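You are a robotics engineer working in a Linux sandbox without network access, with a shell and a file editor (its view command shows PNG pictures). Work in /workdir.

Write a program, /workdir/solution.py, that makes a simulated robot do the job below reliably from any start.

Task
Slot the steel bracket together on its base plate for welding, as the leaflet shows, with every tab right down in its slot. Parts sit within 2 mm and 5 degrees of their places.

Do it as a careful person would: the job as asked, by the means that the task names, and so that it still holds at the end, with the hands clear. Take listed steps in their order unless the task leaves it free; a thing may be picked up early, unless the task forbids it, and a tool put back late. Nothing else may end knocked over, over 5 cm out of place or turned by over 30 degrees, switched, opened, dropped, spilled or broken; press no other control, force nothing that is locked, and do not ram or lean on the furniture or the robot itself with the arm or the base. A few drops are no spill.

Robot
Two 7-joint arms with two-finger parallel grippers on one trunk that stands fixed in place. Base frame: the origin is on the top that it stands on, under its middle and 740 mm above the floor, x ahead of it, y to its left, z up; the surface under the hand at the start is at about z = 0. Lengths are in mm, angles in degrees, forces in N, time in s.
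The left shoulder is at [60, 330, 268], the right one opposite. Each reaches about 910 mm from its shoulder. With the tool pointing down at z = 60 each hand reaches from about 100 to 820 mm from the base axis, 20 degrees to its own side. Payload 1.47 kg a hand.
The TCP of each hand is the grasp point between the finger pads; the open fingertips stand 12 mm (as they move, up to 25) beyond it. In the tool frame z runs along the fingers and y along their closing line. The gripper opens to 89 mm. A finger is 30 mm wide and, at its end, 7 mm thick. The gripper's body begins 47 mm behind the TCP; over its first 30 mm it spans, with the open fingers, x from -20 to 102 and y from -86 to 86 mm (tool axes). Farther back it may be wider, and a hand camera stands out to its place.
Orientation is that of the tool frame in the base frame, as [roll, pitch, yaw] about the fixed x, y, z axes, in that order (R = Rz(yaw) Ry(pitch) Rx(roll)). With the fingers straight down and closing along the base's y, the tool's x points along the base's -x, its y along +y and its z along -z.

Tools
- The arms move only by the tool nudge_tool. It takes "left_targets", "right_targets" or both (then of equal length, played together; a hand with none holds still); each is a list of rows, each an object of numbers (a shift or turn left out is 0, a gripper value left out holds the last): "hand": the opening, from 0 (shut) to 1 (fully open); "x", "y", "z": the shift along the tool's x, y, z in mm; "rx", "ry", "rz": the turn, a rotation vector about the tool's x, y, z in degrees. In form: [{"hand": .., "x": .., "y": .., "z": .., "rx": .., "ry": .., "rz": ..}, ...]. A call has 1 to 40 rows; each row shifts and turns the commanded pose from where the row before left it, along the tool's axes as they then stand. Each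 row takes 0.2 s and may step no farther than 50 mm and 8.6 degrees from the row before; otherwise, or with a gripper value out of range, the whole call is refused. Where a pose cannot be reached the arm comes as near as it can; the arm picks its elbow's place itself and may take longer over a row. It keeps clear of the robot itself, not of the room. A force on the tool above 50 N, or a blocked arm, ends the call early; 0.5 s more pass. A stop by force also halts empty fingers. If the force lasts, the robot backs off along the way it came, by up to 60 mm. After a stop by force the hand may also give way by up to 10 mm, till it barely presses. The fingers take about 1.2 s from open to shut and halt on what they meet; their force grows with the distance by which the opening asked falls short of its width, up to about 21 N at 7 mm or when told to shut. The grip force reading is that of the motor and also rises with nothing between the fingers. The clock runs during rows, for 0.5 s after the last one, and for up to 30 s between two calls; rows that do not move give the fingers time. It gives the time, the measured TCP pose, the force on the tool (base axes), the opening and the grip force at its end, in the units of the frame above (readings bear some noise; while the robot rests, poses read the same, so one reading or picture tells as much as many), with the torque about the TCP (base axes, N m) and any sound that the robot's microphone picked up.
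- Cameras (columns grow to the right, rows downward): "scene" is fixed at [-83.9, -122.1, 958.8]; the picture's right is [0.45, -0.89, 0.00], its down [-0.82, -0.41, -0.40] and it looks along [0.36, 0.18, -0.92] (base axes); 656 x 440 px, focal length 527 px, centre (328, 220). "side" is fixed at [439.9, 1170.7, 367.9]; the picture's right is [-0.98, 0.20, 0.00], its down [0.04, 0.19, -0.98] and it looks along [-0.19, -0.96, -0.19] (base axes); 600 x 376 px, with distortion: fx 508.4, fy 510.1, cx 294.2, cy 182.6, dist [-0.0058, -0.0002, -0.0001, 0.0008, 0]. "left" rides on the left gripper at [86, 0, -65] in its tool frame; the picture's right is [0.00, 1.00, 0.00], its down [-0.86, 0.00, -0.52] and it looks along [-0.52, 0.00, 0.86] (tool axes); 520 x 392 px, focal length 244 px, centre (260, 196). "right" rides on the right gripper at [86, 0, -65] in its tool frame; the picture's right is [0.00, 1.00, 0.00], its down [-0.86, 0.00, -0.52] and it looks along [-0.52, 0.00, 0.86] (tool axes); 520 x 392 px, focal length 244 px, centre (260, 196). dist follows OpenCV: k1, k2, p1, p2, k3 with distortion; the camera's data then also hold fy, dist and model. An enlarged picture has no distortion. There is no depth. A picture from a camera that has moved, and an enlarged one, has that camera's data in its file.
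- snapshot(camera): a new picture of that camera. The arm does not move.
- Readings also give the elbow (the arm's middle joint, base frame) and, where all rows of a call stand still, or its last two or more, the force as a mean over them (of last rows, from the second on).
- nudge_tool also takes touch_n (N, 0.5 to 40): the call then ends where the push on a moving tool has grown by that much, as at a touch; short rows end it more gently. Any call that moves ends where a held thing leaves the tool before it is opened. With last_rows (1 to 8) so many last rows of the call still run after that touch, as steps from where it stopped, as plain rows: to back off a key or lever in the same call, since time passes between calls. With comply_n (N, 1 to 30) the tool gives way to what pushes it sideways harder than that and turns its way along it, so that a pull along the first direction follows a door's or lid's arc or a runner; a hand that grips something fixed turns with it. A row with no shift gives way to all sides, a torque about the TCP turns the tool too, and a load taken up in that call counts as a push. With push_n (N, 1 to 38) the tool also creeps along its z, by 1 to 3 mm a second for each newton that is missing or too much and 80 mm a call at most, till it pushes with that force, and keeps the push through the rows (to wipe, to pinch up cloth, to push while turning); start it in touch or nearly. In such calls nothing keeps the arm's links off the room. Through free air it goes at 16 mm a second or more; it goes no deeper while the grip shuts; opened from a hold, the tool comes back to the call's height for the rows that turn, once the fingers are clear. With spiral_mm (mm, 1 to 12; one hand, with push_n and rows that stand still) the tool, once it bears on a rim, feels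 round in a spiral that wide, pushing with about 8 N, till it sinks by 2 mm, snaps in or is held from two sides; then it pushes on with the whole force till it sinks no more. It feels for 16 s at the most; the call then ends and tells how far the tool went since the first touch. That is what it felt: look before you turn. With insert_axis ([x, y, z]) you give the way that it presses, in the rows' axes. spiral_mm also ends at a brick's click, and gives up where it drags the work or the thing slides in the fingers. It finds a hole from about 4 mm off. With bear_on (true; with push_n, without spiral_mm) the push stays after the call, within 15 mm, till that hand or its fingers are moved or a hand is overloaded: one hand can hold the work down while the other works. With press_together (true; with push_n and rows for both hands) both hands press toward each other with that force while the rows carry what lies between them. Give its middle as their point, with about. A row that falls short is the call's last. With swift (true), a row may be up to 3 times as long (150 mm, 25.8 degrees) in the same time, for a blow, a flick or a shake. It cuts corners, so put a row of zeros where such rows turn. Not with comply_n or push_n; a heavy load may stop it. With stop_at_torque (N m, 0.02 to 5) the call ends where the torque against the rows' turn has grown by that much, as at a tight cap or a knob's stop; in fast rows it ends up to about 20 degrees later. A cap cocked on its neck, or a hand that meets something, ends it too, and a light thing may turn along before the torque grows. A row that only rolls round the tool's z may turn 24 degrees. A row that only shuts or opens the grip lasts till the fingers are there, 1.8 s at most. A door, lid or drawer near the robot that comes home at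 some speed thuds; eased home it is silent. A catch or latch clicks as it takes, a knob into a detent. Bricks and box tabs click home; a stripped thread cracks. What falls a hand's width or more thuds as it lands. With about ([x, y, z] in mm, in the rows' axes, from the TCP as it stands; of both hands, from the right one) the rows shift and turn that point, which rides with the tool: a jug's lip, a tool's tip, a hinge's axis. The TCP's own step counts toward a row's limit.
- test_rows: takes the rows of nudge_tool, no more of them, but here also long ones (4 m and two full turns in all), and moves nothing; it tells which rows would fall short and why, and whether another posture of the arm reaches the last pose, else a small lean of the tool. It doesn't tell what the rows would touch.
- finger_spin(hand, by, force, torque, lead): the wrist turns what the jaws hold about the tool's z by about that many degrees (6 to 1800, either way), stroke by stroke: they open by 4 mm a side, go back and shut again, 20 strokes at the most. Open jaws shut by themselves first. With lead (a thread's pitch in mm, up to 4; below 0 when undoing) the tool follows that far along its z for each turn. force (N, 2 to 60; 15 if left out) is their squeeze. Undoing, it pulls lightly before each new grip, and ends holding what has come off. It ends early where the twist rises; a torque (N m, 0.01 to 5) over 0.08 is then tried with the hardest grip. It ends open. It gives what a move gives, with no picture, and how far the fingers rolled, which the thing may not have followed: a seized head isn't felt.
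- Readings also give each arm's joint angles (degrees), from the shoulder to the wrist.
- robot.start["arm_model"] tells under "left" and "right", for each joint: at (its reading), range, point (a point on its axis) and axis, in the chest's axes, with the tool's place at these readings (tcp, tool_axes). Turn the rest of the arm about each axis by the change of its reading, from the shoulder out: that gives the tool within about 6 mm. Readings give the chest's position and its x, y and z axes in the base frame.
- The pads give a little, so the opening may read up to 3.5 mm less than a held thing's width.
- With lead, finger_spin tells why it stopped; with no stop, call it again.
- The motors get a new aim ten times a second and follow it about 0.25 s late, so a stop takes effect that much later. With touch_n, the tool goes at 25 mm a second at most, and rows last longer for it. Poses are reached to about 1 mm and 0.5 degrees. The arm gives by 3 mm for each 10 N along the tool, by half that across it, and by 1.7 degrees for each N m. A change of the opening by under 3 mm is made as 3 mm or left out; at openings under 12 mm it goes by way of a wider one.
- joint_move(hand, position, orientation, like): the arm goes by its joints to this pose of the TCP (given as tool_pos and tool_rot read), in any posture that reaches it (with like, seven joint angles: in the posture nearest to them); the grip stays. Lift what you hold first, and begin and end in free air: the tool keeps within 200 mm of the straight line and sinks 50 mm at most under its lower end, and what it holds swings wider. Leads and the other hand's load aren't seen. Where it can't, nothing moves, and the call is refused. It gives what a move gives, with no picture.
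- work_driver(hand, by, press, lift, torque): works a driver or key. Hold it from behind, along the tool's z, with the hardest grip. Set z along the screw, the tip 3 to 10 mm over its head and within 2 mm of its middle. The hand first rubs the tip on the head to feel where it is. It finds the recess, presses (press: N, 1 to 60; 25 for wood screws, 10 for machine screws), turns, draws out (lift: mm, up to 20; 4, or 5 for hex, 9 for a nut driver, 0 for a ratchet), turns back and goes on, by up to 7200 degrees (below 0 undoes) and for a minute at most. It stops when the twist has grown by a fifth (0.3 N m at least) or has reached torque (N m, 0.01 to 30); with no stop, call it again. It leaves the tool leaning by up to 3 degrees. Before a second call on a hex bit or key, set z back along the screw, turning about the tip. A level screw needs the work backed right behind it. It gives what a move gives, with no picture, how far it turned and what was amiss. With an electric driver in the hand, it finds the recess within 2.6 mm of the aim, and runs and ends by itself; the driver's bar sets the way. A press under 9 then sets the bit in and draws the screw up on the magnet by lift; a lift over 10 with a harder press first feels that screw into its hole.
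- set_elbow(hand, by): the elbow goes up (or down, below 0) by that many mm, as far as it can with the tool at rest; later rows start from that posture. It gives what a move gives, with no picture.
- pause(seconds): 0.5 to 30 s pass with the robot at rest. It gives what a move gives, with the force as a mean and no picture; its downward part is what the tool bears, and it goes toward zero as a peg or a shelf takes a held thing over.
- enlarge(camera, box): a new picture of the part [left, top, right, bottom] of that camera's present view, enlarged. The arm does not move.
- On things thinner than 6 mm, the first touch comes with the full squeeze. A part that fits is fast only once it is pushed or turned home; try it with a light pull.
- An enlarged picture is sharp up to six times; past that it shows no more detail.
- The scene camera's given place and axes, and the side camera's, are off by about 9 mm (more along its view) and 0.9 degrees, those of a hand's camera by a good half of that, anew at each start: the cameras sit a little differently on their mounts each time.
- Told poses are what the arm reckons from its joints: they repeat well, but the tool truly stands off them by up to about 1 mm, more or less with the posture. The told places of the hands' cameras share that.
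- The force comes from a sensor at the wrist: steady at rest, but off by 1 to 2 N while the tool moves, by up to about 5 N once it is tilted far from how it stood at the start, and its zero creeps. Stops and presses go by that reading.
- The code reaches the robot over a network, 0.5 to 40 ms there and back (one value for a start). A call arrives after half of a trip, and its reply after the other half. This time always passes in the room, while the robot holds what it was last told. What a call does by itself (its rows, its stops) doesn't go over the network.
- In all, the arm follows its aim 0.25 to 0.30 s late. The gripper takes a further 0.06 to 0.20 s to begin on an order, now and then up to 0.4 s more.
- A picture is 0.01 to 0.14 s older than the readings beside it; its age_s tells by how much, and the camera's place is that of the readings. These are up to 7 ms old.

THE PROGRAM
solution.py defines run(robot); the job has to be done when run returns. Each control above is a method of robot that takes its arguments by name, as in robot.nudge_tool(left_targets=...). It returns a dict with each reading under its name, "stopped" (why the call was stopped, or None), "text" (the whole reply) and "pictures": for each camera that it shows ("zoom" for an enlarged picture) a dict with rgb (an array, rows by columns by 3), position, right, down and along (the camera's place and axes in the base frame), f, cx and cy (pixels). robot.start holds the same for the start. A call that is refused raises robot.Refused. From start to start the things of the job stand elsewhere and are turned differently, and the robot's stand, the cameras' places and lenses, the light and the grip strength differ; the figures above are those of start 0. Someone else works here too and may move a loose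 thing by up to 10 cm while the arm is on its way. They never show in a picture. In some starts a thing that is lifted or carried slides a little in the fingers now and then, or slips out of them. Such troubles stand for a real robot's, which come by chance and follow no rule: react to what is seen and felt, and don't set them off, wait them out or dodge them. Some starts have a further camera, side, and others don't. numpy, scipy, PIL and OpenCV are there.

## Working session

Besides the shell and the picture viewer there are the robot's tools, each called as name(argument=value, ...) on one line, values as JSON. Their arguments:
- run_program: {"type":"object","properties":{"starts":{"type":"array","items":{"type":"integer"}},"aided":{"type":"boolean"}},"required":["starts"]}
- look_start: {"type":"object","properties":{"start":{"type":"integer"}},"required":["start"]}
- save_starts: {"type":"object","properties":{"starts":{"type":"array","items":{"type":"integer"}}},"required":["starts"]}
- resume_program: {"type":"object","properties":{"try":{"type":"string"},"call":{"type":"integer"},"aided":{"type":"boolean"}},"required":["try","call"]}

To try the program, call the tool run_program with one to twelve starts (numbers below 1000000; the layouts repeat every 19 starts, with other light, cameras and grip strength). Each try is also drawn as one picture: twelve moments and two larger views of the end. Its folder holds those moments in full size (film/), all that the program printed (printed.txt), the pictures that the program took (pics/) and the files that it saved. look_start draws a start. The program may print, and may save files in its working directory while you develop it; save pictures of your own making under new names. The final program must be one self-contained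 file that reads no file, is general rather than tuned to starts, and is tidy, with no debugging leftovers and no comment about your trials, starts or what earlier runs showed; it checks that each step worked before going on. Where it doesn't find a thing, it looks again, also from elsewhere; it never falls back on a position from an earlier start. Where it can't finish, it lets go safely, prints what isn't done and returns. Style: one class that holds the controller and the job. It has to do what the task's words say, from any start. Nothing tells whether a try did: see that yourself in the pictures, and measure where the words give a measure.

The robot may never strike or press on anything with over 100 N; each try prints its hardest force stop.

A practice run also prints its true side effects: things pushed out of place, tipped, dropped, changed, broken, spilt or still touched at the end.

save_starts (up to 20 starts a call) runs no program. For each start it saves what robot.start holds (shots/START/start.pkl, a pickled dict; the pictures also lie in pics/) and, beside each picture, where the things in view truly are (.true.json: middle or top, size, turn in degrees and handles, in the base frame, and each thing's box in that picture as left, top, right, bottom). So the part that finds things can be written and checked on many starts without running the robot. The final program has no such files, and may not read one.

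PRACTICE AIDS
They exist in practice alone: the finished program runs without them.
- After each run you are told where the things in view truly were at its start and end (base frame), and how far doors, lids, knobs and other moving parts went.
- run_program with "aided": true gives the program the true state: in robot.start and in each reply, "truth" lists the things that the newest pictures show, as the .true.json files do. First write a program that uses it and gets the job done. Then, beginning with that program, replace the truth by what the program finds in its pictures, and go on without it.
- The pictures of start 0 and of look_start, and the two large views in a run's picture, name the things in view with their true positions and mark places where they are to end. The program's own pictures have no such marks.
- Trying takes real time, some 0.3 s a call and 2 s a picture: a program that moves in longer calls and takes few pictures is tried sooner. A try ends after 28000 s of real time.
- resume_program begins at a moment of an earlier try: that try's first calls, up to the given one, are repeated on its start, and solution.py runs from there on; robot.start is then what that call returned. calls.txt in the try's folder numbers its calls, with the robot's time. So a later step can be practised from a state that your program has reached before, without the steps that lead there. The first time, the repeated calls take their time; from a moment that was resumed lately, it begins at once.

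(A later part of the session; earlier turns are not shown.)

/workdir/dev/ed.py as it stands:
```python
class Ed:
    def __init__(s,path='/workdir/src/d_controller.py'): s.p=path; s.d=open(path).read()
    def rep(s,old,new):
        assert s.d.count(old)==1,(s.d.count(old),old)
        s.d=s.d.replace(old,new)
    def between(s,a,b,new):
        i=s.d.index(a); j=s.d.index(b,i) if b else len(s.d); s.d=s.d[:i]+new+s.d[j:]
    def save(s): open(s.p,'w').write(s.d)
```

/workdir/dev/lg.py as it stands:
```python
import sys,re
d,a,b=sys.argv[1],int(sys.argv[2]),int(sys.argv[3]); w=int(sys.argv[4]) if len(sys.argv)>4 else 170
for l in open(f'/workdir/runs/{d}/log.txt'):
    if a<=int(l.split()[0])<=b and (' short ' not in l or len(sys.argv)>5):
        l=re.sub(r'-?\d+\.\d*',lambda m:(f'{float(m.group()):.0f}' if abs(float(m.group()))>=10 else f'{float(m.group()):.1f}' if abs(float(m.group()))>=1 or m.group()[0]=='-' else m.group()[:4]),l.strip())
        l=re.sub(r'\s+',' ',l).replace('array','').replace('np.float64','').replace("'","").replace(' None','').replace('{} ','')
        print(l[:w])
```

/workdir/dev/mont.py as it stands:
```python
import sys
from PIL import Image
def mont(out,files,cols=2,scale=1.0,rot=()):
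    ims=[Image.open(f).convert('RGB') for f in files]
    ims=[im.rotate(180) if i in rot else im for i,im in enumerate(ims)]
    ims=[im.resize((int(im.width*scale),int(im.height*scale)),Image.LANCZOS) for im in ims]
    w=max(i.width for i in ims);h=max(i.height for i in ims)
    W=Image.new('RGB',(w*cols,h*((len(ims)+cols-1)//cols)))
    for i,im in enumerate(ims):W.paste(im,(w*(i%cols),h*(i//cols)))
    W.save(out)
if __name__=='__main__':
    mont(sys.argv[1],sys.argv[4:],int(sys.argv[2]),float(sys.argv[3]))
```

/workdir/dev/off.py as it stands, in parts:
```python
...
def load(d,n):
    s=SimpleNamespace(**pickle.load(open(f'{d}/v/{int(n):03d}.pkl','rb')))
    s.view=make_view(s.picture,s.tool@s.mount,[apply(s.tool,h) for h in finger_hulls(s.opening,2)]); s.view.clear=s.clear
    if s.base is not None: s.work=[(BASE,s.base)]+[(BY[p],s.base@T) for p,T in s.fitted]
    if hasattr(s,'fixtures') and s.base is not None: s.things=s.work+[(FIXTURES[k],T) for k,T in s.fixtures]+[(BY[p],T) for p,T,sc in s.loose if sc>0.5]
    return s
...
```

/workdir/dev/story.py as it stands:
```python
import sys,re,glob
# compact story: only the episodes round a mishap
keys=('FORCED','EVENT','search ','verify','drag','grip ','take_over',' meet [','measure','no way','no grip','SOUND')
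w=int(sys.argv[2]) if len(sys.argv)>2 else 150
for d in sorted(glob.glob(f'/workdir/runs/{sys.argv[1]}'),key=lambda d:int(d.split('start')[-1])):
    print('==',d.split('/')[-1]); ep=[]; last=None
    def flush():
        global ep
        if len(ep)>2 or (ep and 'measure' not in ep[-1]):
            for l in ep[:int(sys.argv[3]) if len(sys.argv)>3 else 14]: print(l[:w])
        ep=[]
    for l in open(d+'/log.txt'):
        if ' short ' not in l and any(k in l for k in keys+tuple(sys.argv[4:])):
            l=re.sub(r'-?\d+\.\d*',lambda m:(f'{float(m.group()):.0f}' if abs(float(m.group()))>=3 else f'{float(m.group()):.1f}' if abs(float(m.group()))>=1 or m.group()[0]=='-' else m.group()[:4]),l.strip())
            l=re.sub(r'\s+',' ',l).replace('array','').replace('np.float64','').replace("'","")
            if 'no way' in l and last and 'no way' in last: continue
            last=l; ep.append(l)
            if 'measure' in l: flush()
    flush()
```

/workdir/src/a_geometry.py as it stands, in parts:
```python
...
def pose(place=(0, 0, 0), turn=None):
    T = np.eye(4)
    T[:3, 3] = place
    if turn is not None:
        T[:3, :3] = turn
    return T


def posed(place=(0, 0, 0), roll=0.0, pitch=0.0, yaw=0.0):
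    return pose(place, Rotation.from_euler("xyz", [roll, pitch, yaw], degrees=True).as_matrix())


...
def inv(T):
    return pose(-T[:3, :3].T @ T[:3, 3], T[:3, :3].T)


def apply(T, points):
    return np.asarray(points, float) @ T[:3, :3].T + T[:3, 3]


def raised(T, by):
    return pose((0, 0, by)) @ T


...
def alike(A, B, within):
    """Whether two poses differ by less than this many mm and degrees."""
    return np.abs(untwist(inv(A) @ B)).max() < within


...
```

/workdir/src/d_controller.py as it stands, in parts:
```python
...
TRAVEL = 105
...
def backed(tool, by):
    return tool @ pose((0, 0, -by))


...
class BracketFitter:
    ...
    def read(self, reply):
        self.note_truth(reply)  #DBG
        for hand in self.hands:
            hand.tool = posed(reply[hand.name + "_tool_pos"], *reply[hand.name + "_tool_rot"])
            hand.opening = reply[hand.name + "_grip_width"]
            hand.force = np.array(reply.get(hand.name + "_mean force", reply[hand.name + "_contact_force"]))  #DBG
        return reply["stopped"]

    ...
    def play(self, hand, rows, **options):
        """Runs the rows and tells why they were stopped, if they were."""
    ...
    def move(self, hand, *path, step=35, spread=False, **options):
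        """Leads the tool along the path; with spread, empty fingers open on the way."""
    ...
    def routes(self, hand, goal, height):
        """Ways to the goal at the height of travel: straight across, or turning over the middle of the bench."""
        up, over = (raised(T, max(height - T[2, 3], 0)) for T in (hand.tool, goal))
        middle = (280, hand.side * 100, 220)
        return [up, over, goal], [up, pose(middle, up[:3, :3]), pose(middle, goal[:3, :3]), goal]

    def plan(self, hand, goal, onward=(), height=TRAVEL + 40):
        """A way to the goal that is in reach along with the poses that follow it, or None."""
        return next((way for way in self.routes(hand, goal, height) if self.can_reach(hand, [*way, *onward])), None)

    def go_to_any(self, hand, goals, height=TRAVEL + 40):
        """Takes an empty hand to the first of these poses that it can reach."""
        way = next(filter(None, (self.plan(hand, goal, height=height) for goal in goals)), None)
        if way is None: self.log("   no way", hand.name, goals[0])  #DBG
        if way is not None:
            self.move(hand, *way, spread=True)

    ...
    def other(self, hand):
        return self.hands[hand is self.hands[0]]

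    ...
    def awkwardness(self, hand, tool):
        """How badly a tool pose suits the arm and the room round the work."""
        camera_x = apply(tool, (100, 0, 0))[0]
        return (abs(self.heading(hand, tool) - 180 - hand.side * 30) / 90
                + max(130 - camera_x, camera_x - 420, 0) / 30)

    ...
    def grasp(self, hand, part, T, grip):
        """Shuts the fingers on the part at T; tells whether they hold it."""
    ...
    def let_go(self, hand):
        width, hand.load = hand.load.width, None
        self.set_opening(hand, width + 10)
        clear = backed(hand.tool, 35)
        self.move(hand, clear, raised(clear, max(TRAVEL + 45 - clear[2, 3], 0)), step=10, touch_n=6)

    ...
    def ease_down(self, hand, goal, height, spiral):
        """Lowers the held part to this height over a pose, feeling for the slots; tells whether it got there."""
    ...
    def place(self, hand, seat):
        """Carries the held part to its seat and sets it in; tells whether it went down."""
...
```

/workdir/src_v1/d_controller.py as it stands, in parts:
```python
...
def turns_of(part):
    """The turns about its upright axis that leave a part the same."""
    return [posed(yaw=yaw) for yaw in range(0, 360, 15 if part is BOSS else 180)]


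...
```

```bash
cd /workdir; python3 dev/story.py '017_start[46]' 150 22 'stopped in row' | grep -v 'as much as'
```

```text
== 017_start4
141 grip right [ 233 -163 68 180 0. 180] tips [23 -0.0 29] 6 24 True cost 0.33 beyond 0
195 play right 5 {push_n: 10, insert_axis: [0.00, -0.0, 0.99], spiral_mm: 2} [ 263 -67 64 -180 0.4 104] [-0.5 -2.4 5] 6 stopped in row 5 (right hand):
217 grip left [233 215 68 180 0. 180] tips [23 -0.0 29] 6 24 True cost 0.33 beyond 0
282 measure [45, 46] cross rib 0.65 [-0.1 -0.3 -0.6 -0.2 0.26 0.11] (0, ([ 0.3 , -0.5, -0.3 ]), 0.0, 0)
298 grip left [ 233 265 52 -180 0. -180] tips [23 -0.0 13] 6 24 True cost 0.56 beyond 0
347 play left 5 {push_n: 10, insert_axis: [-0.0, 0.01, 0.99], spiral_mm: 2} [ 346 0.1 47 -180 0.6 -76] [-1.5 -0.5 6] 6 stopped in row 5 (left hand): i
371 grip right [ 233 -213 52 180 0. 180] tips [23 -0.0 13] 6 24 True cost 0.55 beyond 0
387 FORCED end plate [ 232 -213 114 180 0.3 180 ]
387 EVENT (end plate, [327, -215, 23], 180, 180) (top plate, [250, -300, 16], 0.0, 0)
400 search 59 3 end plate 0.58 [ 328 -214 34 -180 0.12 -0.5] [ 209 -213 15 ] (2, ([ 1.3, 0.84, -2.5]), -0.5, 180)
424 verify 62 3 end plate 0.61 [ 328 -215 36 -180 -1.1 -0.2] [ 328 -214 21] (1, ([ 1.6, 0.4 , -0.7]), -0.2, 180)
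424 no grip (forced)
424 drag right [ 329 -215 69 180 0. 150 ] [38 65 0. ]
440 play right 19 {touch_n: 3} [ 329 -215 69 -180 0.3 150] [ 0. -0.1 1.1] 0.00 stopped in row 17 (right hand): the force on the tool changed by as muc
464 search 65 3 end plate 0.37 [ 460 -165 12 -95 8 91] [ 328 -215 15 ] (120, ([117, 25, 8]), -89, 90)
488 verify 68 3 end plate 0.28 [ 460 -156 11 86 -13 -85] [ 446 -165 11] (122, ([118, 33, 9]), -85, 90)
501 search 65 5 end plate 0.17 [ 463 -151 23 118 -11 -81] [ 328 -215 15 ] (128, ([122, 36, 14]), -81, 90)
553 search 77 3 end plate 0.25 [ 354 -60 15 -95 -6 -173] [ 290 -170 15] (52, ([ 4, -51 , -10]), 83, 0)
574 search 77 5 end plate 0 None [ 290 -170 15] False
594 search 82 3 end plate 0.30 [ 461 -114 15 -82 -18 95] [ 450 -170 15] (134, ([ 96, -94 , -7]), -9, 0)
616 search 82 5 end plate 0.74 [ 332 -177 2.7 90 -0.3 0.08] [ 450 -170 15] (2, ([ 2.8, -0.3, -0.3]), 0.1, 90)
648 verify 87 3 end plate 0.76 [ 332 -176 3 91 -0.7 0.02] [ 332 -190 2.7] (3, ([3, 0.01, 0.11]), 0.0, 90)
648 grip right [ 351 -190 24 179 0.7 -180] tips [19 -2.5 14] 44 56 False cost 6 beyond 0
678 meet [240 -10 170 -45 -2.2 -0.2] giver [ 220 -16 195 -135 -1.6 -0.2] taker [ 262 17 198 -135 2.2 180] tips [23 -0.0 13]
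684 take_over 92 end plate 0.63 [ 0.17 0.04 -0.4 -0.9 -0.9 -0.1] (2, ([1.3, 0.85, 1.6]), 0.5, 45)
736 measure [98, 99] end plate 0.74 [-0.2 -0.6 0.02 -0.5 -0.0 0.32] (0, ([-0.4, -0.3, -0.1]), 0.1, 0)
746 grip right [ 255 -299 29 180 15 -0.2] tips [-2.1 -0.0 -4] 56 68 True cost 4 beyond 12
772 FORCED top plate [ 255 -300 109 180 15 -0.3]
772 EVENT (top plate, [263, -301, 16], 3, 0)
791 search 103 3 top plate 0.78 [ 266 -300 12 -0.6 -0.5 3] [ 252 -300 15 ] (2, ([ 2.5, 0.66, -0.4 ]), 0.1, 0)
813 verify 106 3 top plate 0.80 [ 265 -301 11 -1.2 -0.6 3] [ 266 -300 16 ] (2, ([ 2.4, 0.36, -0.6]), 0.2, 0)
813 grip right [ 269 -300 28 179 14 2.9] tips [-2.1 -0.0 -4] 56 68 True cost 3 beyond 12
875 search 112 3 top plate 0.78 [ 266 -301 11 0.65 0.25 -177] [ 265 -302 15 ] (2, ([ 2.2 , -0.2, -0.8]), -0.0, 0)
897 verify 115 3 top plate 0.68 [ 266 -300 12 0.22 -0.6 3] [ 266 -301 15] (2, ([ 2.3, 0.75, -0.3 ]), 0.0, 0)
897 grip right [ 266 -300 25 -180 -0.6 3] tips [ 0. 0. -8] 56 68 True cost 1.6 beyond 2
959 search 121 3 top plate 0.80 [ 266 -303 12 -0.7 -0.6 3] [ 266 -301 15 ] (2, ([ 2.1, 0.35, -0.5]), 0.4, 0)
980 verify 124 3 top plate 0.80 [ 266 -303 11 -0.3 -0.2 3] [ 266 -303 16] (2, ([ 1.9, 0.16, -0.7]), 0.4, 0)
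980 grip right [ 266 -303 25 180 -0.2 3] tips [ 0. 0. -8] 56 68 True cost 1.6 beyond 2
988 play right 24 {} [ 280 -140 204 -179 -0.9 69] [ 0.5 -7 -0.6] 88 stopped in row 7 (left hand): the force on the tool passed its limit at 60 N (the 
1042 search 130 3 top plate 0.79 [ 266 -304 12 0.3 -0.3 3] [ 265 -304 15 ] (2, ([ 2.8, -0.0, -0.3]), 0.1, 0)
1066 verify 133 3 top plate 0.76 [ 266 -304 11 0.84 1.3 -177] [ 266 -304 16] (2, ([ 2.6, 0.18, -1.0 ]), 0.2, 0)
1066 grip right [ 269 -303 28 179 14 3] tips [ 2.1 0. -4] 56 68 True cost 3 beyond 11
1093 no way left [235 144 268 180 28 105 ]
1095 play right 8 {touch_n: 5} [ 288 -39 120 -179 15 14 ] [ 1.4 -0.5 -3 ] 56 stopped in row 2 (right hand): the force on the tool changed by as much a
1110 measure [140] top plate 0.77 [-0.4 -0.8 -0.5 -0.4 0.11 -0.0] (1, ([ 1.0, -0.2, -0.5]), -0.2, 0)
1120 grip left [ 115 -123 35 180 0. -76] tips [-0.0 -0.0 3] 32 44 True cost 4 beyond 31
1139 SOUND heard thud
1139 FORCED round boss [ 162 -99 132 -180 0.2 -98]
1139 EVENT (cross rib, [256, -47, 39], -76, 0) (end plate, [209, -58, 24], 104, 0) (round boss, [153, -123, 17], 139, 44)
1159 search 144 3 round boss 0.83 [ 150 -121 11 27 35 33] [162 -99 15 ] (2, ([ 1.9, 1.5, -0.3]), 74, 44)
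1180 verify 147 3 round boss 0.68 [ 150 -120 12 28 35 35 ] [ 155 -122 17] (2, ([2.0, 1.9 , 0.06]), 76, 44)
1180 grip right [ 165 -117 44 -162 -10 150] tips [-0.5 0.8 12 ] 32 44 True cost 6 beyond 0
1230 measure [156, 157] round boss 0.71 [ 0.06 -0.1 0.33 0.16 0.12 0. ] (2, ([1.0, 2.1, 0.93]), 41, 0)
== 017_start6
183 EVENT (long web, [243, 56, 35], 10, 0) (cross rib, [313, 7, 13], -88, 90) (end plate, [310, -115, 29], 0.0, 0)
196 search 25 3 cross rib 0.84 [284 6 13 90 0.12 92] [290 -9 15 ] (0, ([ 0.15, 0.61, -0.1]), 0.3, 90)
226 verify 28 3 cross rib 0.86 [283 6 13 -90 -0.0 -88 ] [313 8 13] (0, ([-0.2, 0.44, -0.3]), 0.3, 90)
226 no grip (forced)
226 drag left [ 313 7 40 -180 0. -150 ] [75 0. 0.]
270 search 31 3 cross rib 0.80 [316 6 12 -90 11 -90 ] [283 6 15 ] (0, ([-0.4, -0.4, 0.42]), -0.1, 90)
292 verify 34 3 cross rib 0.84 [316 6 12 -90 11 -90] [346 6 12] (0, ([-0.4, -0.2, 0.08]), -0.1, 90)
292 grip left [ 350 2.7 28 -180 11 -90] tips [ 0. 2.5 34] 68 80 False cost 6 beyond 0
318 meet [ 239 26 165 -60 -1.7 -179] giver [ 239 5 197 -150 -2.0 -179] taker [ 273 -22 192 120 -1.7 -179] tips [-32 0. 31]
324 take_over 39 cross rib 0.73 [ 0.63 -0.1 -0.4 0.05 0.02 -0.5] (0, ([-0.3, 0.74, 0.35]), -0.3, 60)
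407 search 43 3 cross rib 0.64 [310 -65 14 -0.1 -0.3 -0.1] [310 -65 15 ] (0, ([-0.0, 0.33, -0.2]), -0.2, 0)
429 verify 46 3 cross rib 0.69 [311 -65 15 0.15 0.26 180] [310 -65 44] (0, ([0.41, 0.26, 0.16]), -0.1, 0)
429 grip right [ 333 -65 68 -180 0.26 180] tips [-23 0. 29] 6 24 True cost 0.33 beyond 0
500 measure [59, 60] cross rib 0.72 [-0.1 -0.2 -0.2 -0.1 -0.2 0.12] (0, ([-0.3 , -0.1, 0.5 ]), 0.1, 0)
514 grip left [ 332 315 68 180 0. -180] tips [23 -0.0 29] 6 24 True cost 0.33 beyond 0
528 FORCED cross rib [ 333 315 137 -180 0. -180]
528 EVENT (cross rib, [320, 315, 44], 0.0, 0) (end plate, [310, 365, 29], 0.0, 0)
541 search 64 3 cross rib 0.63 [319 314 14 -0.6 0.03 0.16] [311 315 15 ] (0, ([-0.7 , -0.5, -0.0]), 0.2, 0)
567 verify 67 3 cross rib 0.67 [ 319 315 14 0.15 0.08 -180] [319 315 44] (0, ([-0.9, -0.2, -0.2]), 0.3, 0)
567 grip left [ 342 315 68 -180 0.08 -180] tips [-23 0. 29] 6 24 True cost 0.33 beyond 0
635 measure [80, 81] cross rib 0.62 [ 0.46 0.06 -0.1 0.27 -0.2 -0.3 ] (0, ([-0.5 , 0.02, 0.54]), -0.2, 0)
710 grip left [ 333 366 52 180 0. -180] tips [23 -0.0 13] 6 24 True cost 0.55 beyond 0
780 measure [98, 99] end plate 0.62 [-0.5 -0.6 -0.1 -0.6 0.46 0.53] (0, ([-0.8, 0.16, -0.3]), 0.1, 0)
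796 grip right [ 350 -200 26 180 0. 180] tips [ 0. 0. -8] 56 68 True cost 0.33 beyond 0
812 FORCED top plate [ 350 -198 111 180 0.1 -180]
812 EVENT (top plate, [349, -200, 16], 0.0, 0) (round boss, [366, -322, 15], -57, 0)
824 search 103 3 top plate 0.81 [ 348 -199 12 0.2 -0.3 0.34] [ 350 -198 15 ] (0, ([-0.6, 0.6 , 0.48]), 0.3, 0)
856 verify 106 3 top plate 0.80 [ 349 -199 12 -0.2 0.01 0.28] [ 348 -199 16] (0, ([-0.3, 0.66, -0.1]), 0.3, 0)
856 grip right [ 349 -199 26 -180 -0.0 -180] tips [ 0. 0. -8] 56 68 True cost 0.34 beyond 0
899 play right 10 {touch_n: 5} [ 243 57 90 -180 0.2 -169] [-0.1 -0.2 -2.8] 56 stopped in row 7 (right hand): the force on the tool changed by as much 
934 measure [117, 118] top plate 0.71 [-0.7 -0.4 -0.3 -0.1 0.08 0.38] (0, ([ 0.1 , 0.35, -0.3]), -0.1, 0)
948 grip right [ 366 -322 35 180 0. 150 ] tips [0. 0. 3] 32 44 True cost 0.00 beyond 0
968 SOUND heard thud
968 FORCED round boss [ 293 -101 133 -180 0. 148]
968 EVENT (round boss, [316, -152, 16], 7, 90)
982 search 122 3 round boss 0.39 [ 308 -151 22 117 -29 86] [ 293 -101 15 ] (4, ([-1.2, 2.3, 4 ]), 79, 90)
1003 verify 125 3 round boss 0.73 [ 317 -159 16 -90 -30 7] [ 315 -150 20 ] (0, ([-0.3, 0.41, 0.14]), -0.2, 90)
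1003 grip right [ 317 -164 31 180 0.01 97] tips [-5 8 -5 ] 32 44 False cost 5 beyond 0
1031 meet [240 -5 175 -0.0 44 90 ] giver [ 240 -20 181 -180 -44 90] taker [240 22 202 180 44 90 ] tips [ 0. 0. 14]
1043 take_over 130 round boss 0.84 [ 0.66 0.03 -0.8 0.03 0.38 -0.1] (0, ([ 0.28, -0.5, -0.5]), -43, 46)
1095 measure [136, 137] round boss 0.87 [-0.3 0.94 0.32 -0.0 -0.2 -0.1] (0, ([-0.7, 0.12, -0.5]), -48, 0)
```

```bash
cd /workdir && grep -h -e calibrate runs/017_start[46]/log.txt | cut -c1-130; python3 dev/lg.py 017_start6 60 184 170 | grep -e base -e sight -e stopped -e grip -e measure | head -24; echo;  python3 dev/lg.py 017_start4 813 862 200 | head -30;  python3 dev/lg.py 017_start4 980 1030 330 | head -30
```

```text
18 calibrate left [  2.61   3.05  -1.11   0.58  -0.12  -0.   279.47 -39.81  14.26] res 0.83
39 calibrate right [  5.69  -0.22   8.49  -0.27   0.43  -0.17 281.58 -38.6   14.14] res 1.77
20 calibrate left [  5.08  -2.62   5.67   0.68   0.29  -0.15 237.19  86.32 154.72] res 0.97
41 calibrate right [  2.53   1.98  11.99  -0.53  -0.24   0.11 237.88  86.42 154.54] res 2.00
80 grip left [310 265 73 180 0. 180] tips [ 0. 0. 34] 6 24 True cost 0.33 beyond 0
106 base 15 0.86 [237 86 9.9 -0.0 -0.1 155] (1, ([-0.9, 0.49, -0.1]), -0.4, 0)
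106 base 16 0.85 [238 86 10 -0.1 0.04 155] (0, ([-0.1 , 0.25, 0.38]), -0.5, 0)
106 sight 15 long web held 0.75 [ 0.38 -0.3 -4.1 -0.1 -0.0 0.15] (0, ([-0.1 , 0.02, -0.3]), -0.1, 0) 2 [0.7, 0.75]
113 base 17 0.87 [237 86 10 -0.0 0.05 155] (0, ([-0.7, 0.47, 0.18]), -0.4, 0)
113 base 18 0.87 [238 86 10 -0.1 0.05 155] (0, ([-0.1, 0.14, 0.48]), -0.5, 0)
113 sight 17 long web held 0.75 [ 0.44 -0.3 -4.3 -0.1 -0.1 0.21] (0, ([-0.8, 0.08, 0.09]), -0.1, 0) 2 [0.74, 0.73]
124 base 19 0.86 [237 87 10 -0.0 0.04 155] (1, ([-0.7, 0.71, 0.11]), -0.3, 0)
124 base 20 0.85 [238 86 10 -0.1 0.03 155] (0, ([-0.1 , 0.15, 0.41]), -0.5, 0)
124 measure [19, 20] long web 0.74 [ 0.15 0.02 -0.5 -0.1 0.02 -0.3] (1, ([-0.9, 0.73, 0.37]), 0.4, 0)
139 grip right [333 -65 68 180 0. 180] tips [23 -0.0 29] 6 24 True cost 0.33 beyond 0
168 base 24 0.19 [238 87 10 0. 0.07 158] (12, ([ -5.6, -11, 0.5 ]), -2.0, 0)
182 play right 19 [306 -23 157 179 0.1 142] [-0.3 -0.2 -0.2] 0.00 stopped in row 12 (right hand): the held thing left the tool; the commanded pose is now the measured one

813 play right 16 [ 271 -258 169 180 -0.9 83] [-0.2 -0.3 0.4 ] 89
813 verify 106 3 top plate 0.80 [ 265 -301 11 -1.2 -0.6 3.2] [ 266 -300 16 ] (2, ([ 2.4, 0.36, -0.6]), 0.2, 0)
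813 ways 754
813 grip right [ 269 -300 28 179 14 2.9] tips [-2.1 -0.0 -4.0] 56 68 True cost 3.5 beyond 12
823 play right 16 [ 294 -297 125 179 15 3.0 ] [ 1.3 -0.7 -0.6 ] 89
824 play right 4 [ 294 -297 125 179 15 3.0 ] [ 1.0 -0.7 -0.2] 69
824 confirm 109 top plate 0.82 [ 265 -301 11 -0.4 -0.2 3.2 ] (2, ([ 2.1, -0.3, -0.9]), 0.2, 0)
826 play right 3 [ 294 -299 125 180 14 3.3] [ 0.95 -0.5 -0.2] 69
831 play right 23 {touch_n: 6} [ 268 -301 29 180 15 3.2] [ 1.0 -0.5 -0.3 ] 69
831 confirm 110 top plate 0.71 [ 265 -302 12 -1.0 -0.3 3.2] (2, ([ 2.2, -0.5, 0.49]), 0.2, 0)
833 play right 4 [ 268 -300 28 180 15 3.2] [ 0.83 -0.5 0.13] 56
836 play right 13 [ 268 -300 113 180 15 3.3] [ 0.98 -0.4 -2.9] 56
838 play right 4 {touch_n: 15} [ 268 -300 121 180 15 3.3] [ 0.98 -0.5 -3.1] 56
839 play right 5 [ 267 -301 110 179 15 2.8] [ 1.2 -0.6 -3.4] 56
843 play right 15 {touch_n: 5} [ 268 -301 48 179 15 2.7] [ 1.0 -0.5 -3.3] 56
846 play right 15 {touch_n: 5} [ 269 -301 29 179 15 2.7] [ 0.93 -0.5 -2.9 ] 56
846 ease 0.20
848 play right 4 [ 269 -301 29 179 15 2.7] [ 0.83 -0.5 -0.6] 67
854 play right 15 {touch_n: 6} [ 278 -300 150 179 15 2.8] [ 0.82 -0.6 -0.3] 67
862 play right 32 [309 -76 257 180 -25 180] [ 1.8 -0.3 -0.6] 89
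862 search_base 111 0.67 [282 -39 10 0.07 0.08 14 ]
980 play right 12 [ 282 -263 169 180 -0.9 67] [-0.3 -0.1 0.29] 88
980 verify 124 3 top plate 0.80 [ 266 -303 11 -0.3 -0.2 3.4] [ 266 -303 16] (2, ([ 1.9, 0.16, -0.7]), 0.4, 0)
980 ways 754
980 grip right [ 266 -303 25 180 -0.2 3.4] tips [ 0. 0. -8.0] 56 68 True cost 1.6 beyond 2
988 play right 24 [ 280 -140 204 -179 -0.9 69] [ 0.5 -7.1 -0.6] 88 stopped in row 7 (left hand): the force on the tool passed its limit at 60 N (the readings are from after the stop) (hand on the other arm); the commanded pose is now the measured one
989 play right 4 [ 281 -139 205 -179 -0.4 68] [-0.8 -3.6 1.4] 69
989 confirm 127 top plate 0.77 [ 266 -303 11 0.84 -0.3 3.5] (2, ([ 2.3, 0.27, -0.9]), 0.4, 0)
992 play right 11 [ 266 -305 124 -179 -0.7 3.4] [-0.1 -0.4 0.07] 69
998 play right 23 {touch_n: 6} [ 266 -303 26 -179 -0.1 3.3] [0.08 0.01 0.24] 69
998 confirm 128 top plate 0.76 [ 265 -304 12 -0.0 -0.1 3.3] (1, ([ 1.4, -0.6, 0.04]), 0.3, 0)
1000 play right 4 [ 266 -303 26 -179 -0.2 3.3] [-0.1 0.09 0.57] 56
1003 play right 13 [ 266 -303 110 -179 -0.2 3.5] [-0.3 0.14 -2.5] 56
1005 play right 4 {touch_n: 15} [ 266 -303 119 -179 -0.2 3.5] [-0.2 0.16 -2.6] 56
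1006 play right 5 [ 266 -304 106 180 -0.1 3.5] [ 0.1 -0.0 -2.9] 56
1010 play right 14 {touch_n: 5} [ 266 -304 45 180 -0.3 3.2] [-0.0 -0.2 -2.8] 56
1014 play right 16 {touch_n: 5} [ 266 -303 26 180 -0.3 3.2] [-0.2 0.02 -2.5] 56
1014 ease 0.60
1016 play right 4 [ 266 -303 26 180 -0.3 3.2] [-0.3 0.07 -0.1] 66
1022 play right 15 {touch_n: 6} [ 267 -304 150 180 -0.3 3.2] [-0.2 0.1 0.23] 66
1029 play right 30 [305 -57 250 180 -25 180] [ 1.7 -0.2 -0.6] 88
1029 search_base 129 0.68 [282 -39 11 0.06 0.15 14]
```

```bash
cd /workdir && grep -h "play left" runs/017_start4/log.txt | awk '$1>700 && $1<1130' | cut -c1-200; grep -h "limit" runs/017_start4/log.txt | cut -c1-250; grep -n -i "other arm" -B1 -A1 runs/017_start4/calls.txt | cut -c1-300 | head; echo; python3 dev/lg.py 017_start6 139 184 250 | head -30
```

```text
708    play left 23 {} [ 202.5  -36.5  142.5 -179.8    0.2  -76.1] [-0.48 -0.68  0.47] 6.00 None
722    play left 23 {'touch_n': 5} [ 202.2  -33.2   60.4 -179.6    1.4  -76.2] [-0.74 -0.94  0.6 ] 6.00 None
724    play left 3 {'touch_n': 5} [201.7 -34.2  61.  179.9   1.6 -76.2] [-0.6  -0.74  0.58] 6.00 None
725    play left 3 {'touch_n': 5} [ 201.5  -33.8   62.1 -179.5    2.1  -76.1] [-0.51 -0.73  0.46] 6.00 None
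727    play left 10 {'touch_n': 5} [ 201.6  -34.3   50.3 -179.5    2.   -76.1] [-0.78 -0.65  1.64] 6.00 stopped in row 10 (left hand): the force on the tool changed by as much as was asked; the comman
729    play left 5 {'push_n': 10, 'insert_axis': [0.034899496702500976, 0.008721219528731446, 0.9993527732787078]} [ 201.9  -34.3   48.9 -179.6    1.7  -76.1] [-2.19  3.51  9.33] 6.00 None
731    play left 4 {} [ 201.8  -34.    48.9 -179.6    1.6  -76.1] [-0.66 -0.77  0.74] 16.00 None
736    play left 13 {'touch_n': 6} [ 201.7  -35.1  141.8 -179.4    2.   -76.1] [-0.9 -0.7  0.1] 16.00 None
737    play left 21 {} [ 201.6  -35.4  141.9 -179.4    2.1  -76.1] [-0.6 -1.1  0.3] 88.70 None
1122    play left 8 {} [ 115.2 -122.   124.7  179.7   -0.   -75.7] [-0.08 -1.56  0.82] 88.70 None
1125    play left 4 {} [ 115.2 -121.9  124.7  179.7   -0.   -75.7] [-0.16 -1.23  0.92] 44.00 None
1126    play left 3 {} [ 110.8 -125.4  125.7 -179.8   -0.2  -75.7] [-0.08 -1.29  0.76] 44.00 None
988    play right 24 {} [ 280.5 -139.9  203.7 -179.1   -0.9   69.1] [ 0.5 -7.1 -0.6] 87.60 stopped in row 7 (left hand): the force on the tool passed its limit at 60 N (the readings are from after the stop) (hand on the other arm); the commanded pose
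1113    play right 30 {} [309.  -49.5 179.3 177.    7.4  47.9] [-0.6  1.4  0.6] 88.70 stopped in row 9 (left hand): the force on the tool passed its limit at 60 N (the readings are from after the stop) (hand on the other arm); the commanded pose is n

139 play right 45 [ 329 -55 203 -180 -25 180] [-0.2 0.05 -0.2] 89
139 confirm 21 cross rib 0.68 [310 -65 15 0. 0. -0.1] (0, ([0.19, 0.21, 0.3 ]), -0.1, 0)
139 ways 1328
139 grip right [333 -65 68 180 0. 180] tips [23 -0.0 29] 6 24 True cost 0.33 beyond 0
141 play right 8 [ 333 -65 126 180 0. -180] [-0.0 0.05 -0.4] 89
144 play right 4 [ 333 -65 125 180 0. -180] [-0.2 -0.0 -0.1] 24
144 confirm 22 cross rib 0.71 [310 -65 15 0. 0. -0.1] (0, ([-0.2, 0.06, 0.3 ]), -0.1, 0)
145 play right 3 [ 333 -65 125 180 0. -180] [-0.2 -0.0 -0.1] 24
148 play right 15 {touch_n: 6} [ 332 -65 67 -180 0.1 180] [-0.2 -0.1 -0.0] 24
148 confirm 23 cross rib 0.74 [310 -65 15 0. 0. -0.1] (0, ([0.44, 0.38, 0.3 ]), -0.1, 0)
150 play right 4 [ 332 -65 67 -180 0.1 180] [-0.2 -0.2 0.11] 5.9
154 play right 14 [ 332 -64 159 -180 0.2 180] [-0.3 -0.2 -2.6] 5.9
158 play right 19 [249 54 162 180 1.1 65] [ -5.0 -11 9.2] 5.9
167 play left 44 [ 202 247 269 -180 27 98] [-0.1 0.3 0.1] 89
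168 play left 44 [ 199 242 268 -180 28 105 ] [-0.3 0.22 0.12] 89
168 base 24 0.19 [238 87 10 0. 0.07 158] (12, ([ -5.6, -11, 0.5 ]), -2.0, 0)
177 play left 44 [ 297 445 299 180 0.4 -173 ] [-0.3 0. -0.2] 89
178 play left 44 [ 300 450 300 -180 -0.2 -180] [-0.3 0.01 -0.2] 89
179 play right 3 {touch_n: 15} [249 54 162 180 1.0 65] [ -5.0 -10 9.0] 5.9
182 play right 19 [306 -23 157 179 0.1 142] [-0.3 -0.2 -0.2] 0.00 stopped in row 12 (right hand): the held thing left the tool; the commanded pose is now the measured one
183 EVENT (long web, [243, 56, 35], 10, 0) (cross rib, [313, 7.0, 13], -88, 90) (end plate, [310, -115, 29], 0.0, 0)
```

```bash
cd /workdir && awk '{ if ($0 ~ /73[67]\./) print }' runs/017_start4/calls.txt | cut -c1-420 | head -12; ls runs/017_start4 | head -20
```

```text
359 737.0 s nudge_tool
360 737.0 s test_rows
calls.txt
film
film.png
log.txt
pics
printed.txt
solution.py
v
```

```bash
cd /workdir && sed -n 354,359p runs/017_start4/calls.txt && cat > solution.py <<'EOF'
def run(robot):
    s=robot.start
    print({k:v for k,v in s.items() if k.startswith('left')})
    for name,rows in (('up',[{'z':-30}]*3),('x+',[{'x':30}]*2),('x-',[{'x':-30}]*2),('y+',[{'y':30}]*2),('y-',[{'y':-30}]*2),('rz+',[{'rz':8}]*4),('rz-',[{'rz':-8}]*4)):
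        print(name,robot.test_rows(left_targets=rows)['text'][:330])
    r=robot.nudge_tool(left_targets=[{'z':-30}]*3+[{'x':0}]*2)
    print(r['text'][:700])
    try:
        r=robot.joint_move(hand='left',position=[300,450,300],orientation=[180,0,180]); print(r['text'][:500])
    except robot.Refused as e: print('refused',e)
EOF
```

```text
354 728.8 s nudge_tool
355 731.0 s nudge_tool
356 735.5 s nudge_tool
357 735.5 s enlarge
358 735.6 s enlarge
359 737.0 s nudge_tool
```

resume_program(try="017_start4", call=358)

```text
start 4: the program ran to its end; ended at 740 s after 9 calls; force stops 0; side effects: none; picture: runs/018_start4/film.png
truly, at the start (base frame, mm): slotted base plate middle [280.0, -40.0, 5.0], turned -166.0 degrees; long web middle [210.0, 165.0, 40.0], turned 0.0 degrees; cross rib middle [210.0, 215.0, 44.0], turned 0.0 degrees; end plate middle [210.0, 265.0, 29.0], turned 0.0 degrees; cross rib middle [210.0, -165.0, 44.0], turned 0.0 degrees; end plate middle [210.0, -215.0, 29.0], turned 0.0 degrees; top plate middle [250.0, -300.0, 16.0], turned 0.0 degrees; round boss middle [111.0, -124.0, 15.0], turned 147.0 degrees; leaflet middle [512.0, 17.0, 133.0], turned -88.0 degrees; arc screen middle [730.0, 0.0, 194.0], turned 0.0 degrees; parts bin middle [550.0, -470.0, 35.0], turned -87.0 degrees
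truly, at the end (base frame, mm): slotted base plate middle [280.0, -40.0, 5.0], turned -166.0 degrees; long web middle [280.0, -41.0, 35.0], turned 14.0 degrees; cross rib middle [304.0, -34.0, 39.0], turned 104.0 degrees; end plate middle [352.0, -22.0, 24.0], turned 104.0 degrees; cross rib middle [256.0, -47.0, 39.0], turned -76.0 degrees; end plate middle [209.0, -58.0, 24.0], turned 104.0 degrees; top plate middle [250.0, -300.0, 16.0], turned 0.0 degrees; round boss middle [111.0, -124.0, 15.0], turned 147.0 degrees; leaflet middle [512.0, 17.0, 133.0], turned -88.0 degrees; parts bin middle [550.0, 470.0, 35.0], turned -93.0 degrees; parts bin middle [550.0, -470.0, 35.0], turned -87.0 degrees
{'left_tool_pos': [201.6, -35.3, 141.7], 'left_tool_rot': [-179.4, 2.1, -76.1], 'left_contact_force': [-0.6, -0.7, 0.4], 'left_ft_torque': [0.09, -0.11, -0.01], 'left_grip_width': 16.0, 'left_finger_force': 0.1, 'left_joint angles': [69.1, -6.4, 0.0, 138.9, -1.1, 49.5, -6.2], 'left_elbow': [66.9, 312.0, 565.0]}
up left hand would fall short: row 1, 2, 3 (row 1: the arm would meet the other arm; short by 30.0 mm and 0.0 degrees; no clear posture reaches the last pose from here; it does with the tool turned by [-13.0, 8.0, 0.0] degrees about the base axes)
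x+ left hand would fall short: row 2 (row 2: the arm would meet the other arm; short by 10.0 mm and 0.0 degrees; no clear posture reaches the last pose from here; it does with the tool turned by [-15.0, -4.0, 0.0] degrees about the base axes)
x- every row is in reach
y+ left hand would fall short: row 1, 2 (row 1: the arm would meet the other arm; short by 30.0 mm and 0.0 degrees; no clear posture reaches the last pose from here; it does with the tool turned by [-13.0, 8.0, 0.0] degrees about the base axes)
y- every row is in reach
rz+ every row is in reach
rz- every row is in reach
time: 736.6
left_tool_pos: [201.6, -35.4, 141.7]
left_tool_rot: [-179.4, 2.1, -76.1]
left_contact_force: [-0.8, -0.8, 0.4]
left_ft_torque: [0.11, -0.11, -0.02]
left_grip_width: 16.0
left_finger_force: 0.0
left_joint angles: [69.2, -6.4, 0.0, 138.9, -1.1, 49.5, -6.2]
left_elbow: [66.9, 312.0, 565.0]
left hand out of reach, approached as far as the arm can: row 1 (row 1: the arm would meet the other arm; short by 30.0 mm and 0.0 degrees)
right_tool_pos: [300.3, -204.7, 268.6]
right_tool_rot: [-179.9, 27.9, -59.8]
right_contact_force: [1.3, 0.4, 0.5]
right_ft_torque: [-0.08, 0.13, 0.11]
right_grip_width: 88.7
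right_finger_force: 0.1
right_joint angles: [100.3, 72.3, -132.3, 135.8, 53.9, 130.3, 
time: 740.0
left_tool_pos: [300.6, 450.0, 300.2]
left_tool_rot: [-179.9, -0.1, -179.9]
left_contact_force: [-0.4, -0.9, 0.5]
left_ft_torque: [0.14, -0.06, -0.01]
left_grip_width: 16.0
left_finger_force: 0.1
left_joint angles: [-67.4, -49.1, 27.3, 139.4, 20.3, 86.7, 130.1]
left_elbow: [9.1, 144.0, 495.2]
right_tool_pos: [300.3, -204.7, 268.6]
right_tool_rot: [-179.9, 27.9, -59.8]
right_contact_force: [1.2, 0.7, 0.5]
right_ft_torque: [-0.11, 0.12, 0.11]
right_grip_width: 88.7
right_finger_force: 0
```

```bash
cd /workdir && cat > /tmp/e.py <<'EOF'
import sys; sys.path.insert(0,'dev')
from ed import Ed
e=Ed()
e.rep('''        """Leads the tool along the path; with spread, empty fingers open on the way."""''','''        """Leads the tool along the path and tells whether it got there; with spread, empty fingers open on the way."""''')
e.rep('''        return self.play(hand, rows, **options)

    def can_reach''','''        return not self.play(hand, rows, **options) and alike(hand.tool, path[-1], 4)

    def can_reach''')
e.between('    def routes(self, hand, goal, height):','    def go_to_any','''    def plan(self, hand, goal, onward=(), height=TRAVEL + 40):
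        """A way to the goal at the height of travel that is in reach along with the poses that follow it, or None."""
        up, over = (raised(T, max(height - T[2, 3], 0)) for T in (hand.tool, goal))
        middle = [pose((280, hand.side * 100, 220), T[:3, :3]) for T in (up, goal)]
        ways = [up, over, goal], [up, *middle, goal]
        return next((way for way in ways if self.can_reach(hand, [*way, *onward])), None)

''')
e.between('    def go_to_any','    def nearby','''    def go_to_any(self, hand, goals, height=TRAVEL + 40):
        """Takes a hand to the first of these poses that it can get to; tells whether there was one."""
        ways = filter(None, (self.plan(hand, goal, height=height) for goal in goals))
        if any(self.move(hand, *way, spread=True) for way in islice(ways, 3)): return True  #DBG
        self.log("   no way", hand.name, goals[0]); return False  #DBG
        return any(self.move(hand, *way, spread=True) for way in islice(ways, 3))

''')
e.between('    def park(self, hand):','    def set_opening','''    def step_aside(self, hand):
        if not hand.parked:
            aside = posed((300, hand.side * 450, 300), roll=180, yaw=180)
            hand.parked = any(self.go_to_any(hand, [aside], height) for height in (230, TRAVEL + 30))
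        return hand.parked

    def park(self, hand):
        """Takes a hand aside: if need be after the other one, or else by a change of posture."""
        if self.step_aside(hand) or self.step_aside(self.other(hand)) and self.step_aside(hand):
            return
        self.log("joint_move", hand.name, hand.tool)  #DBG
        self.move(hand, raised(hand.tool, max(200 - hand.tool[2, 3], 0)), touch_n=8)
        if self.read(self.robot.joint_move(hand=hand.name, position=[300, hand.side * 450, 300], orientation=[180, 0, 180],
                                           like=self.robot.start[hand.name + "_joint angles"])):
            raise RuntimeError(f"the {hand.name} arm is caught")
        hand.parked = True

''')
e.rep('''                    self.move(hand, *way)
                    return hand, grip, opening, turn
                beyond.append''','''                    if self.move(hand, *way):
                        return hand, grip, opening, turn
                beyond.append''')
e.rep('''        self.move(hand, hover)
        if not self.move(hand, near, at, step=5, touch_n=6):''','''        if self.move(hand, hover) and self.move(hand, near, at, step=5, touch_n=6):''')
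e.rep('''            if way is not None:
                self.log("drag", hand.name, tool, shift)  #DBG
                self.move(hand, *way)
''','''            if way is not None and self.move(hand, *way):
                self.log("drag", hand.name, tool, shift)  #DBG
''')
e.between('    def put_back(self, hand):','    # ------------------------------------------------------------ passing','''    def bring(self, hand, there, onward):
        """Carries the held part over the work to a tool pose, higher up if it touches; tells whether it got there."""
        for clearance in (TRAVEL, TRAVEL + 40, TRAVEL + 70):
            height = clearance + hand.tool[2, 3] - (hand.tool @ hand.load.hold)[2, 3]
            way = self.plan(hand, raised(there, max(height - there[2, 3], 0)), [onward], height)
            if way is None:
                return False
            self.move(hand, way[0], step=5, touch_n=20)
            if self.move(hand, *way[1:], step=20, touch_n=5):
                return True
            self.log("bumped", hand.name, hand.tool, hand.force)  #DBG
        return False

    def put_back(self, hand):
        """Sets the held part down where it came from."""
        self.park(self.other(hand))
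        there = hand.load.source @ inv(hand.load.hold)
        if not self.bring(hand, there, there):
            there = raised(hand.tool, -(hand.tool @ hand.load.hold)[2, 3])
        if self.move(hand, raised(there, 20), step=5, touch_n=5):
            self.ease_down(hand, there @ hand.load.hold, 0, 3)
        self.let_go(hand)

''')
e.rep('''                self.move(giver, *way)
                way = self.plan(taker, backed(at, 130), [at], 0)
                if way is not None:
''','''                way = self.move(giver, *way) and self.plan(taker, backed(at, 130), [at], 0)
                if way and self.move(taker, *way, backed(at, 70)):
''')
e.rep('''                    self.move(taker, *way, backed(at, 70))
                    return turn, grip
''','''                    return turn, grip
                self.park(taker)
''')
e.rep('''        self.move(taker, backed(at, 45))
        if self.move(taker, at, step=4, touch_n=4) or not self.grasp(taker, load.part, T, grip):
''','''        if not (self.move(taker, backed(at, 45)) and self.move(taker, at, step=4, touch_n=4)
                and self.grasp(taker, load.part, T, grip)):
''')
e.rep('''            if self.move(hand, self.over(hand, seat, height), step=4, touch_n=5):
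                return
''','''            if not self.move(hand, self.over(hand, seat, height), step=4, touch_n=5):
                return
''')
e.between('        height = TRAVEL + inv(hand.load.hold)[2, 3]\n','    def place(self','''        turns = sorted((seat @ turn for turn in turns_of(hand.load.part)),
                       key=lambda turned: self.awkwardness(hand, self.over(hand, turned, 0)))
        return next((turned for turned in turns if self.bring(hand, self.over(hand, turned, 0))), None)

''')
e.rep("def bring(self, hand, there, onward):","def bring(self, hand, there):")
e.rep("self.plan(hand, raised(there, max(height - there[2, 3], 0)), [onward], height)","self.plan(hand, raised(there, height - there[2, 3]), [there], height)")
e.rep("self.bring(hand, there, there)","self.bring(hand, there)")
e.rep('Carries the held part over the work to a tool pose, higher up if it touches; tells whether it got there.','Carries the held part to above a tool pose, higher up if it touches; tells whether it got there.')
e.rep("height = clearance + hand.tool[2, 3] - (hand.tool @ hand.load.hold)[2, 3]","height = clearance + max(T[2, 3] - apply(T @ hand.load.hold, hand.load.part.corners)[:, 2].min()\n                                     for T in (hand.tool, there))")
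e.rep("(TRAVEL, TRAVEL + 40, TRAVEL + 70)","(TRAVEL - 8, TRAVEL + 30, TRAVEL + 60)")
e.rep("product((0, 5, 10), range(-64, 65, 8))","product(range(0, 31, 6), range(-64, 65, 8))")
e.save()
EOF
python3 /tmp/e.py && grep -n "routes\|self.move(" src/d_controller.py | cut -c1-150; python3 dev/mont.py /tmp/m.png 3 0.5 runs/017_start4/v/06[5-7].jpg runs/017_start4/v/07[7-9].jpg
```

```text
125:        if any(self.move(hand, *way, spread=True) for way in islice(ways, 3)): return True  #DBG
127:        return any(self.move(hand, *way, spread=True) for way in islice(ways, 3))
156:        self.move(hand, raised(hand.tool, max(200 - hand.tool[2, 3], 0)), touch_n=8)
421:                    if self.move(hand, *way):
456:        if self.move(hand, hover) and self.move(hand, near, at, step=5, touch_n=6):
461:                self.move(hand, raised(hand.tool, max(TRAVEL - 8 - lowest, 25)), step=8)
464:        self.move(hand, backed(hand.tool, 15), hover, step=8)
496:            if way is not None and self.move(hand, *way):
499:                self.move(hand, near, backed(at, -6), step=4, touch_n=3)
500:                self.move(hand, pose(shift) @ hand.tool, step=3, push_n=6)
501:                self.move(hand, backed(hand.tool, 15), pose(shift) @ hover, step=8)
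508:        self.move(hand, clear, raised(clear, max(TRAVEL + 45 - clear[2, 3], 0)), step=10, touch_n=6)
518:            self.move(hand, way[0], step=5, touch_n=20)
519:            if self.move(hand, *way[1:], step=20, touch_n=5):
530:        if self.move(hand, raised(there, 20), step=5, touch_n=5):
560:                way = self.move(giver, *way) and self.plan(taker, backed(at, 130), [at], 0)
561:                if way and self.move(taker, *way, backed(at, 70)):
582:            self.move(taker, backed(taker.tool, 70), step=8)
589:        if not (self.move(taker, backed(at, 45)) and self.move(taker, at, step=4, touch_n=4)
594:        self.move(giver, backed(giver.tool, 70), step=8)
670:            if not self.move(hand, self.over(hand, seat, height), step=4, touch_n=5):
679:        self.move(hand, raised(hand.tool, height - self.height_over(hand, goal)), step=1.5, touch_n=5)
707:                self.move(hand, self.over(hand, seat, stage + 4), step=4, touch_n=5)
```

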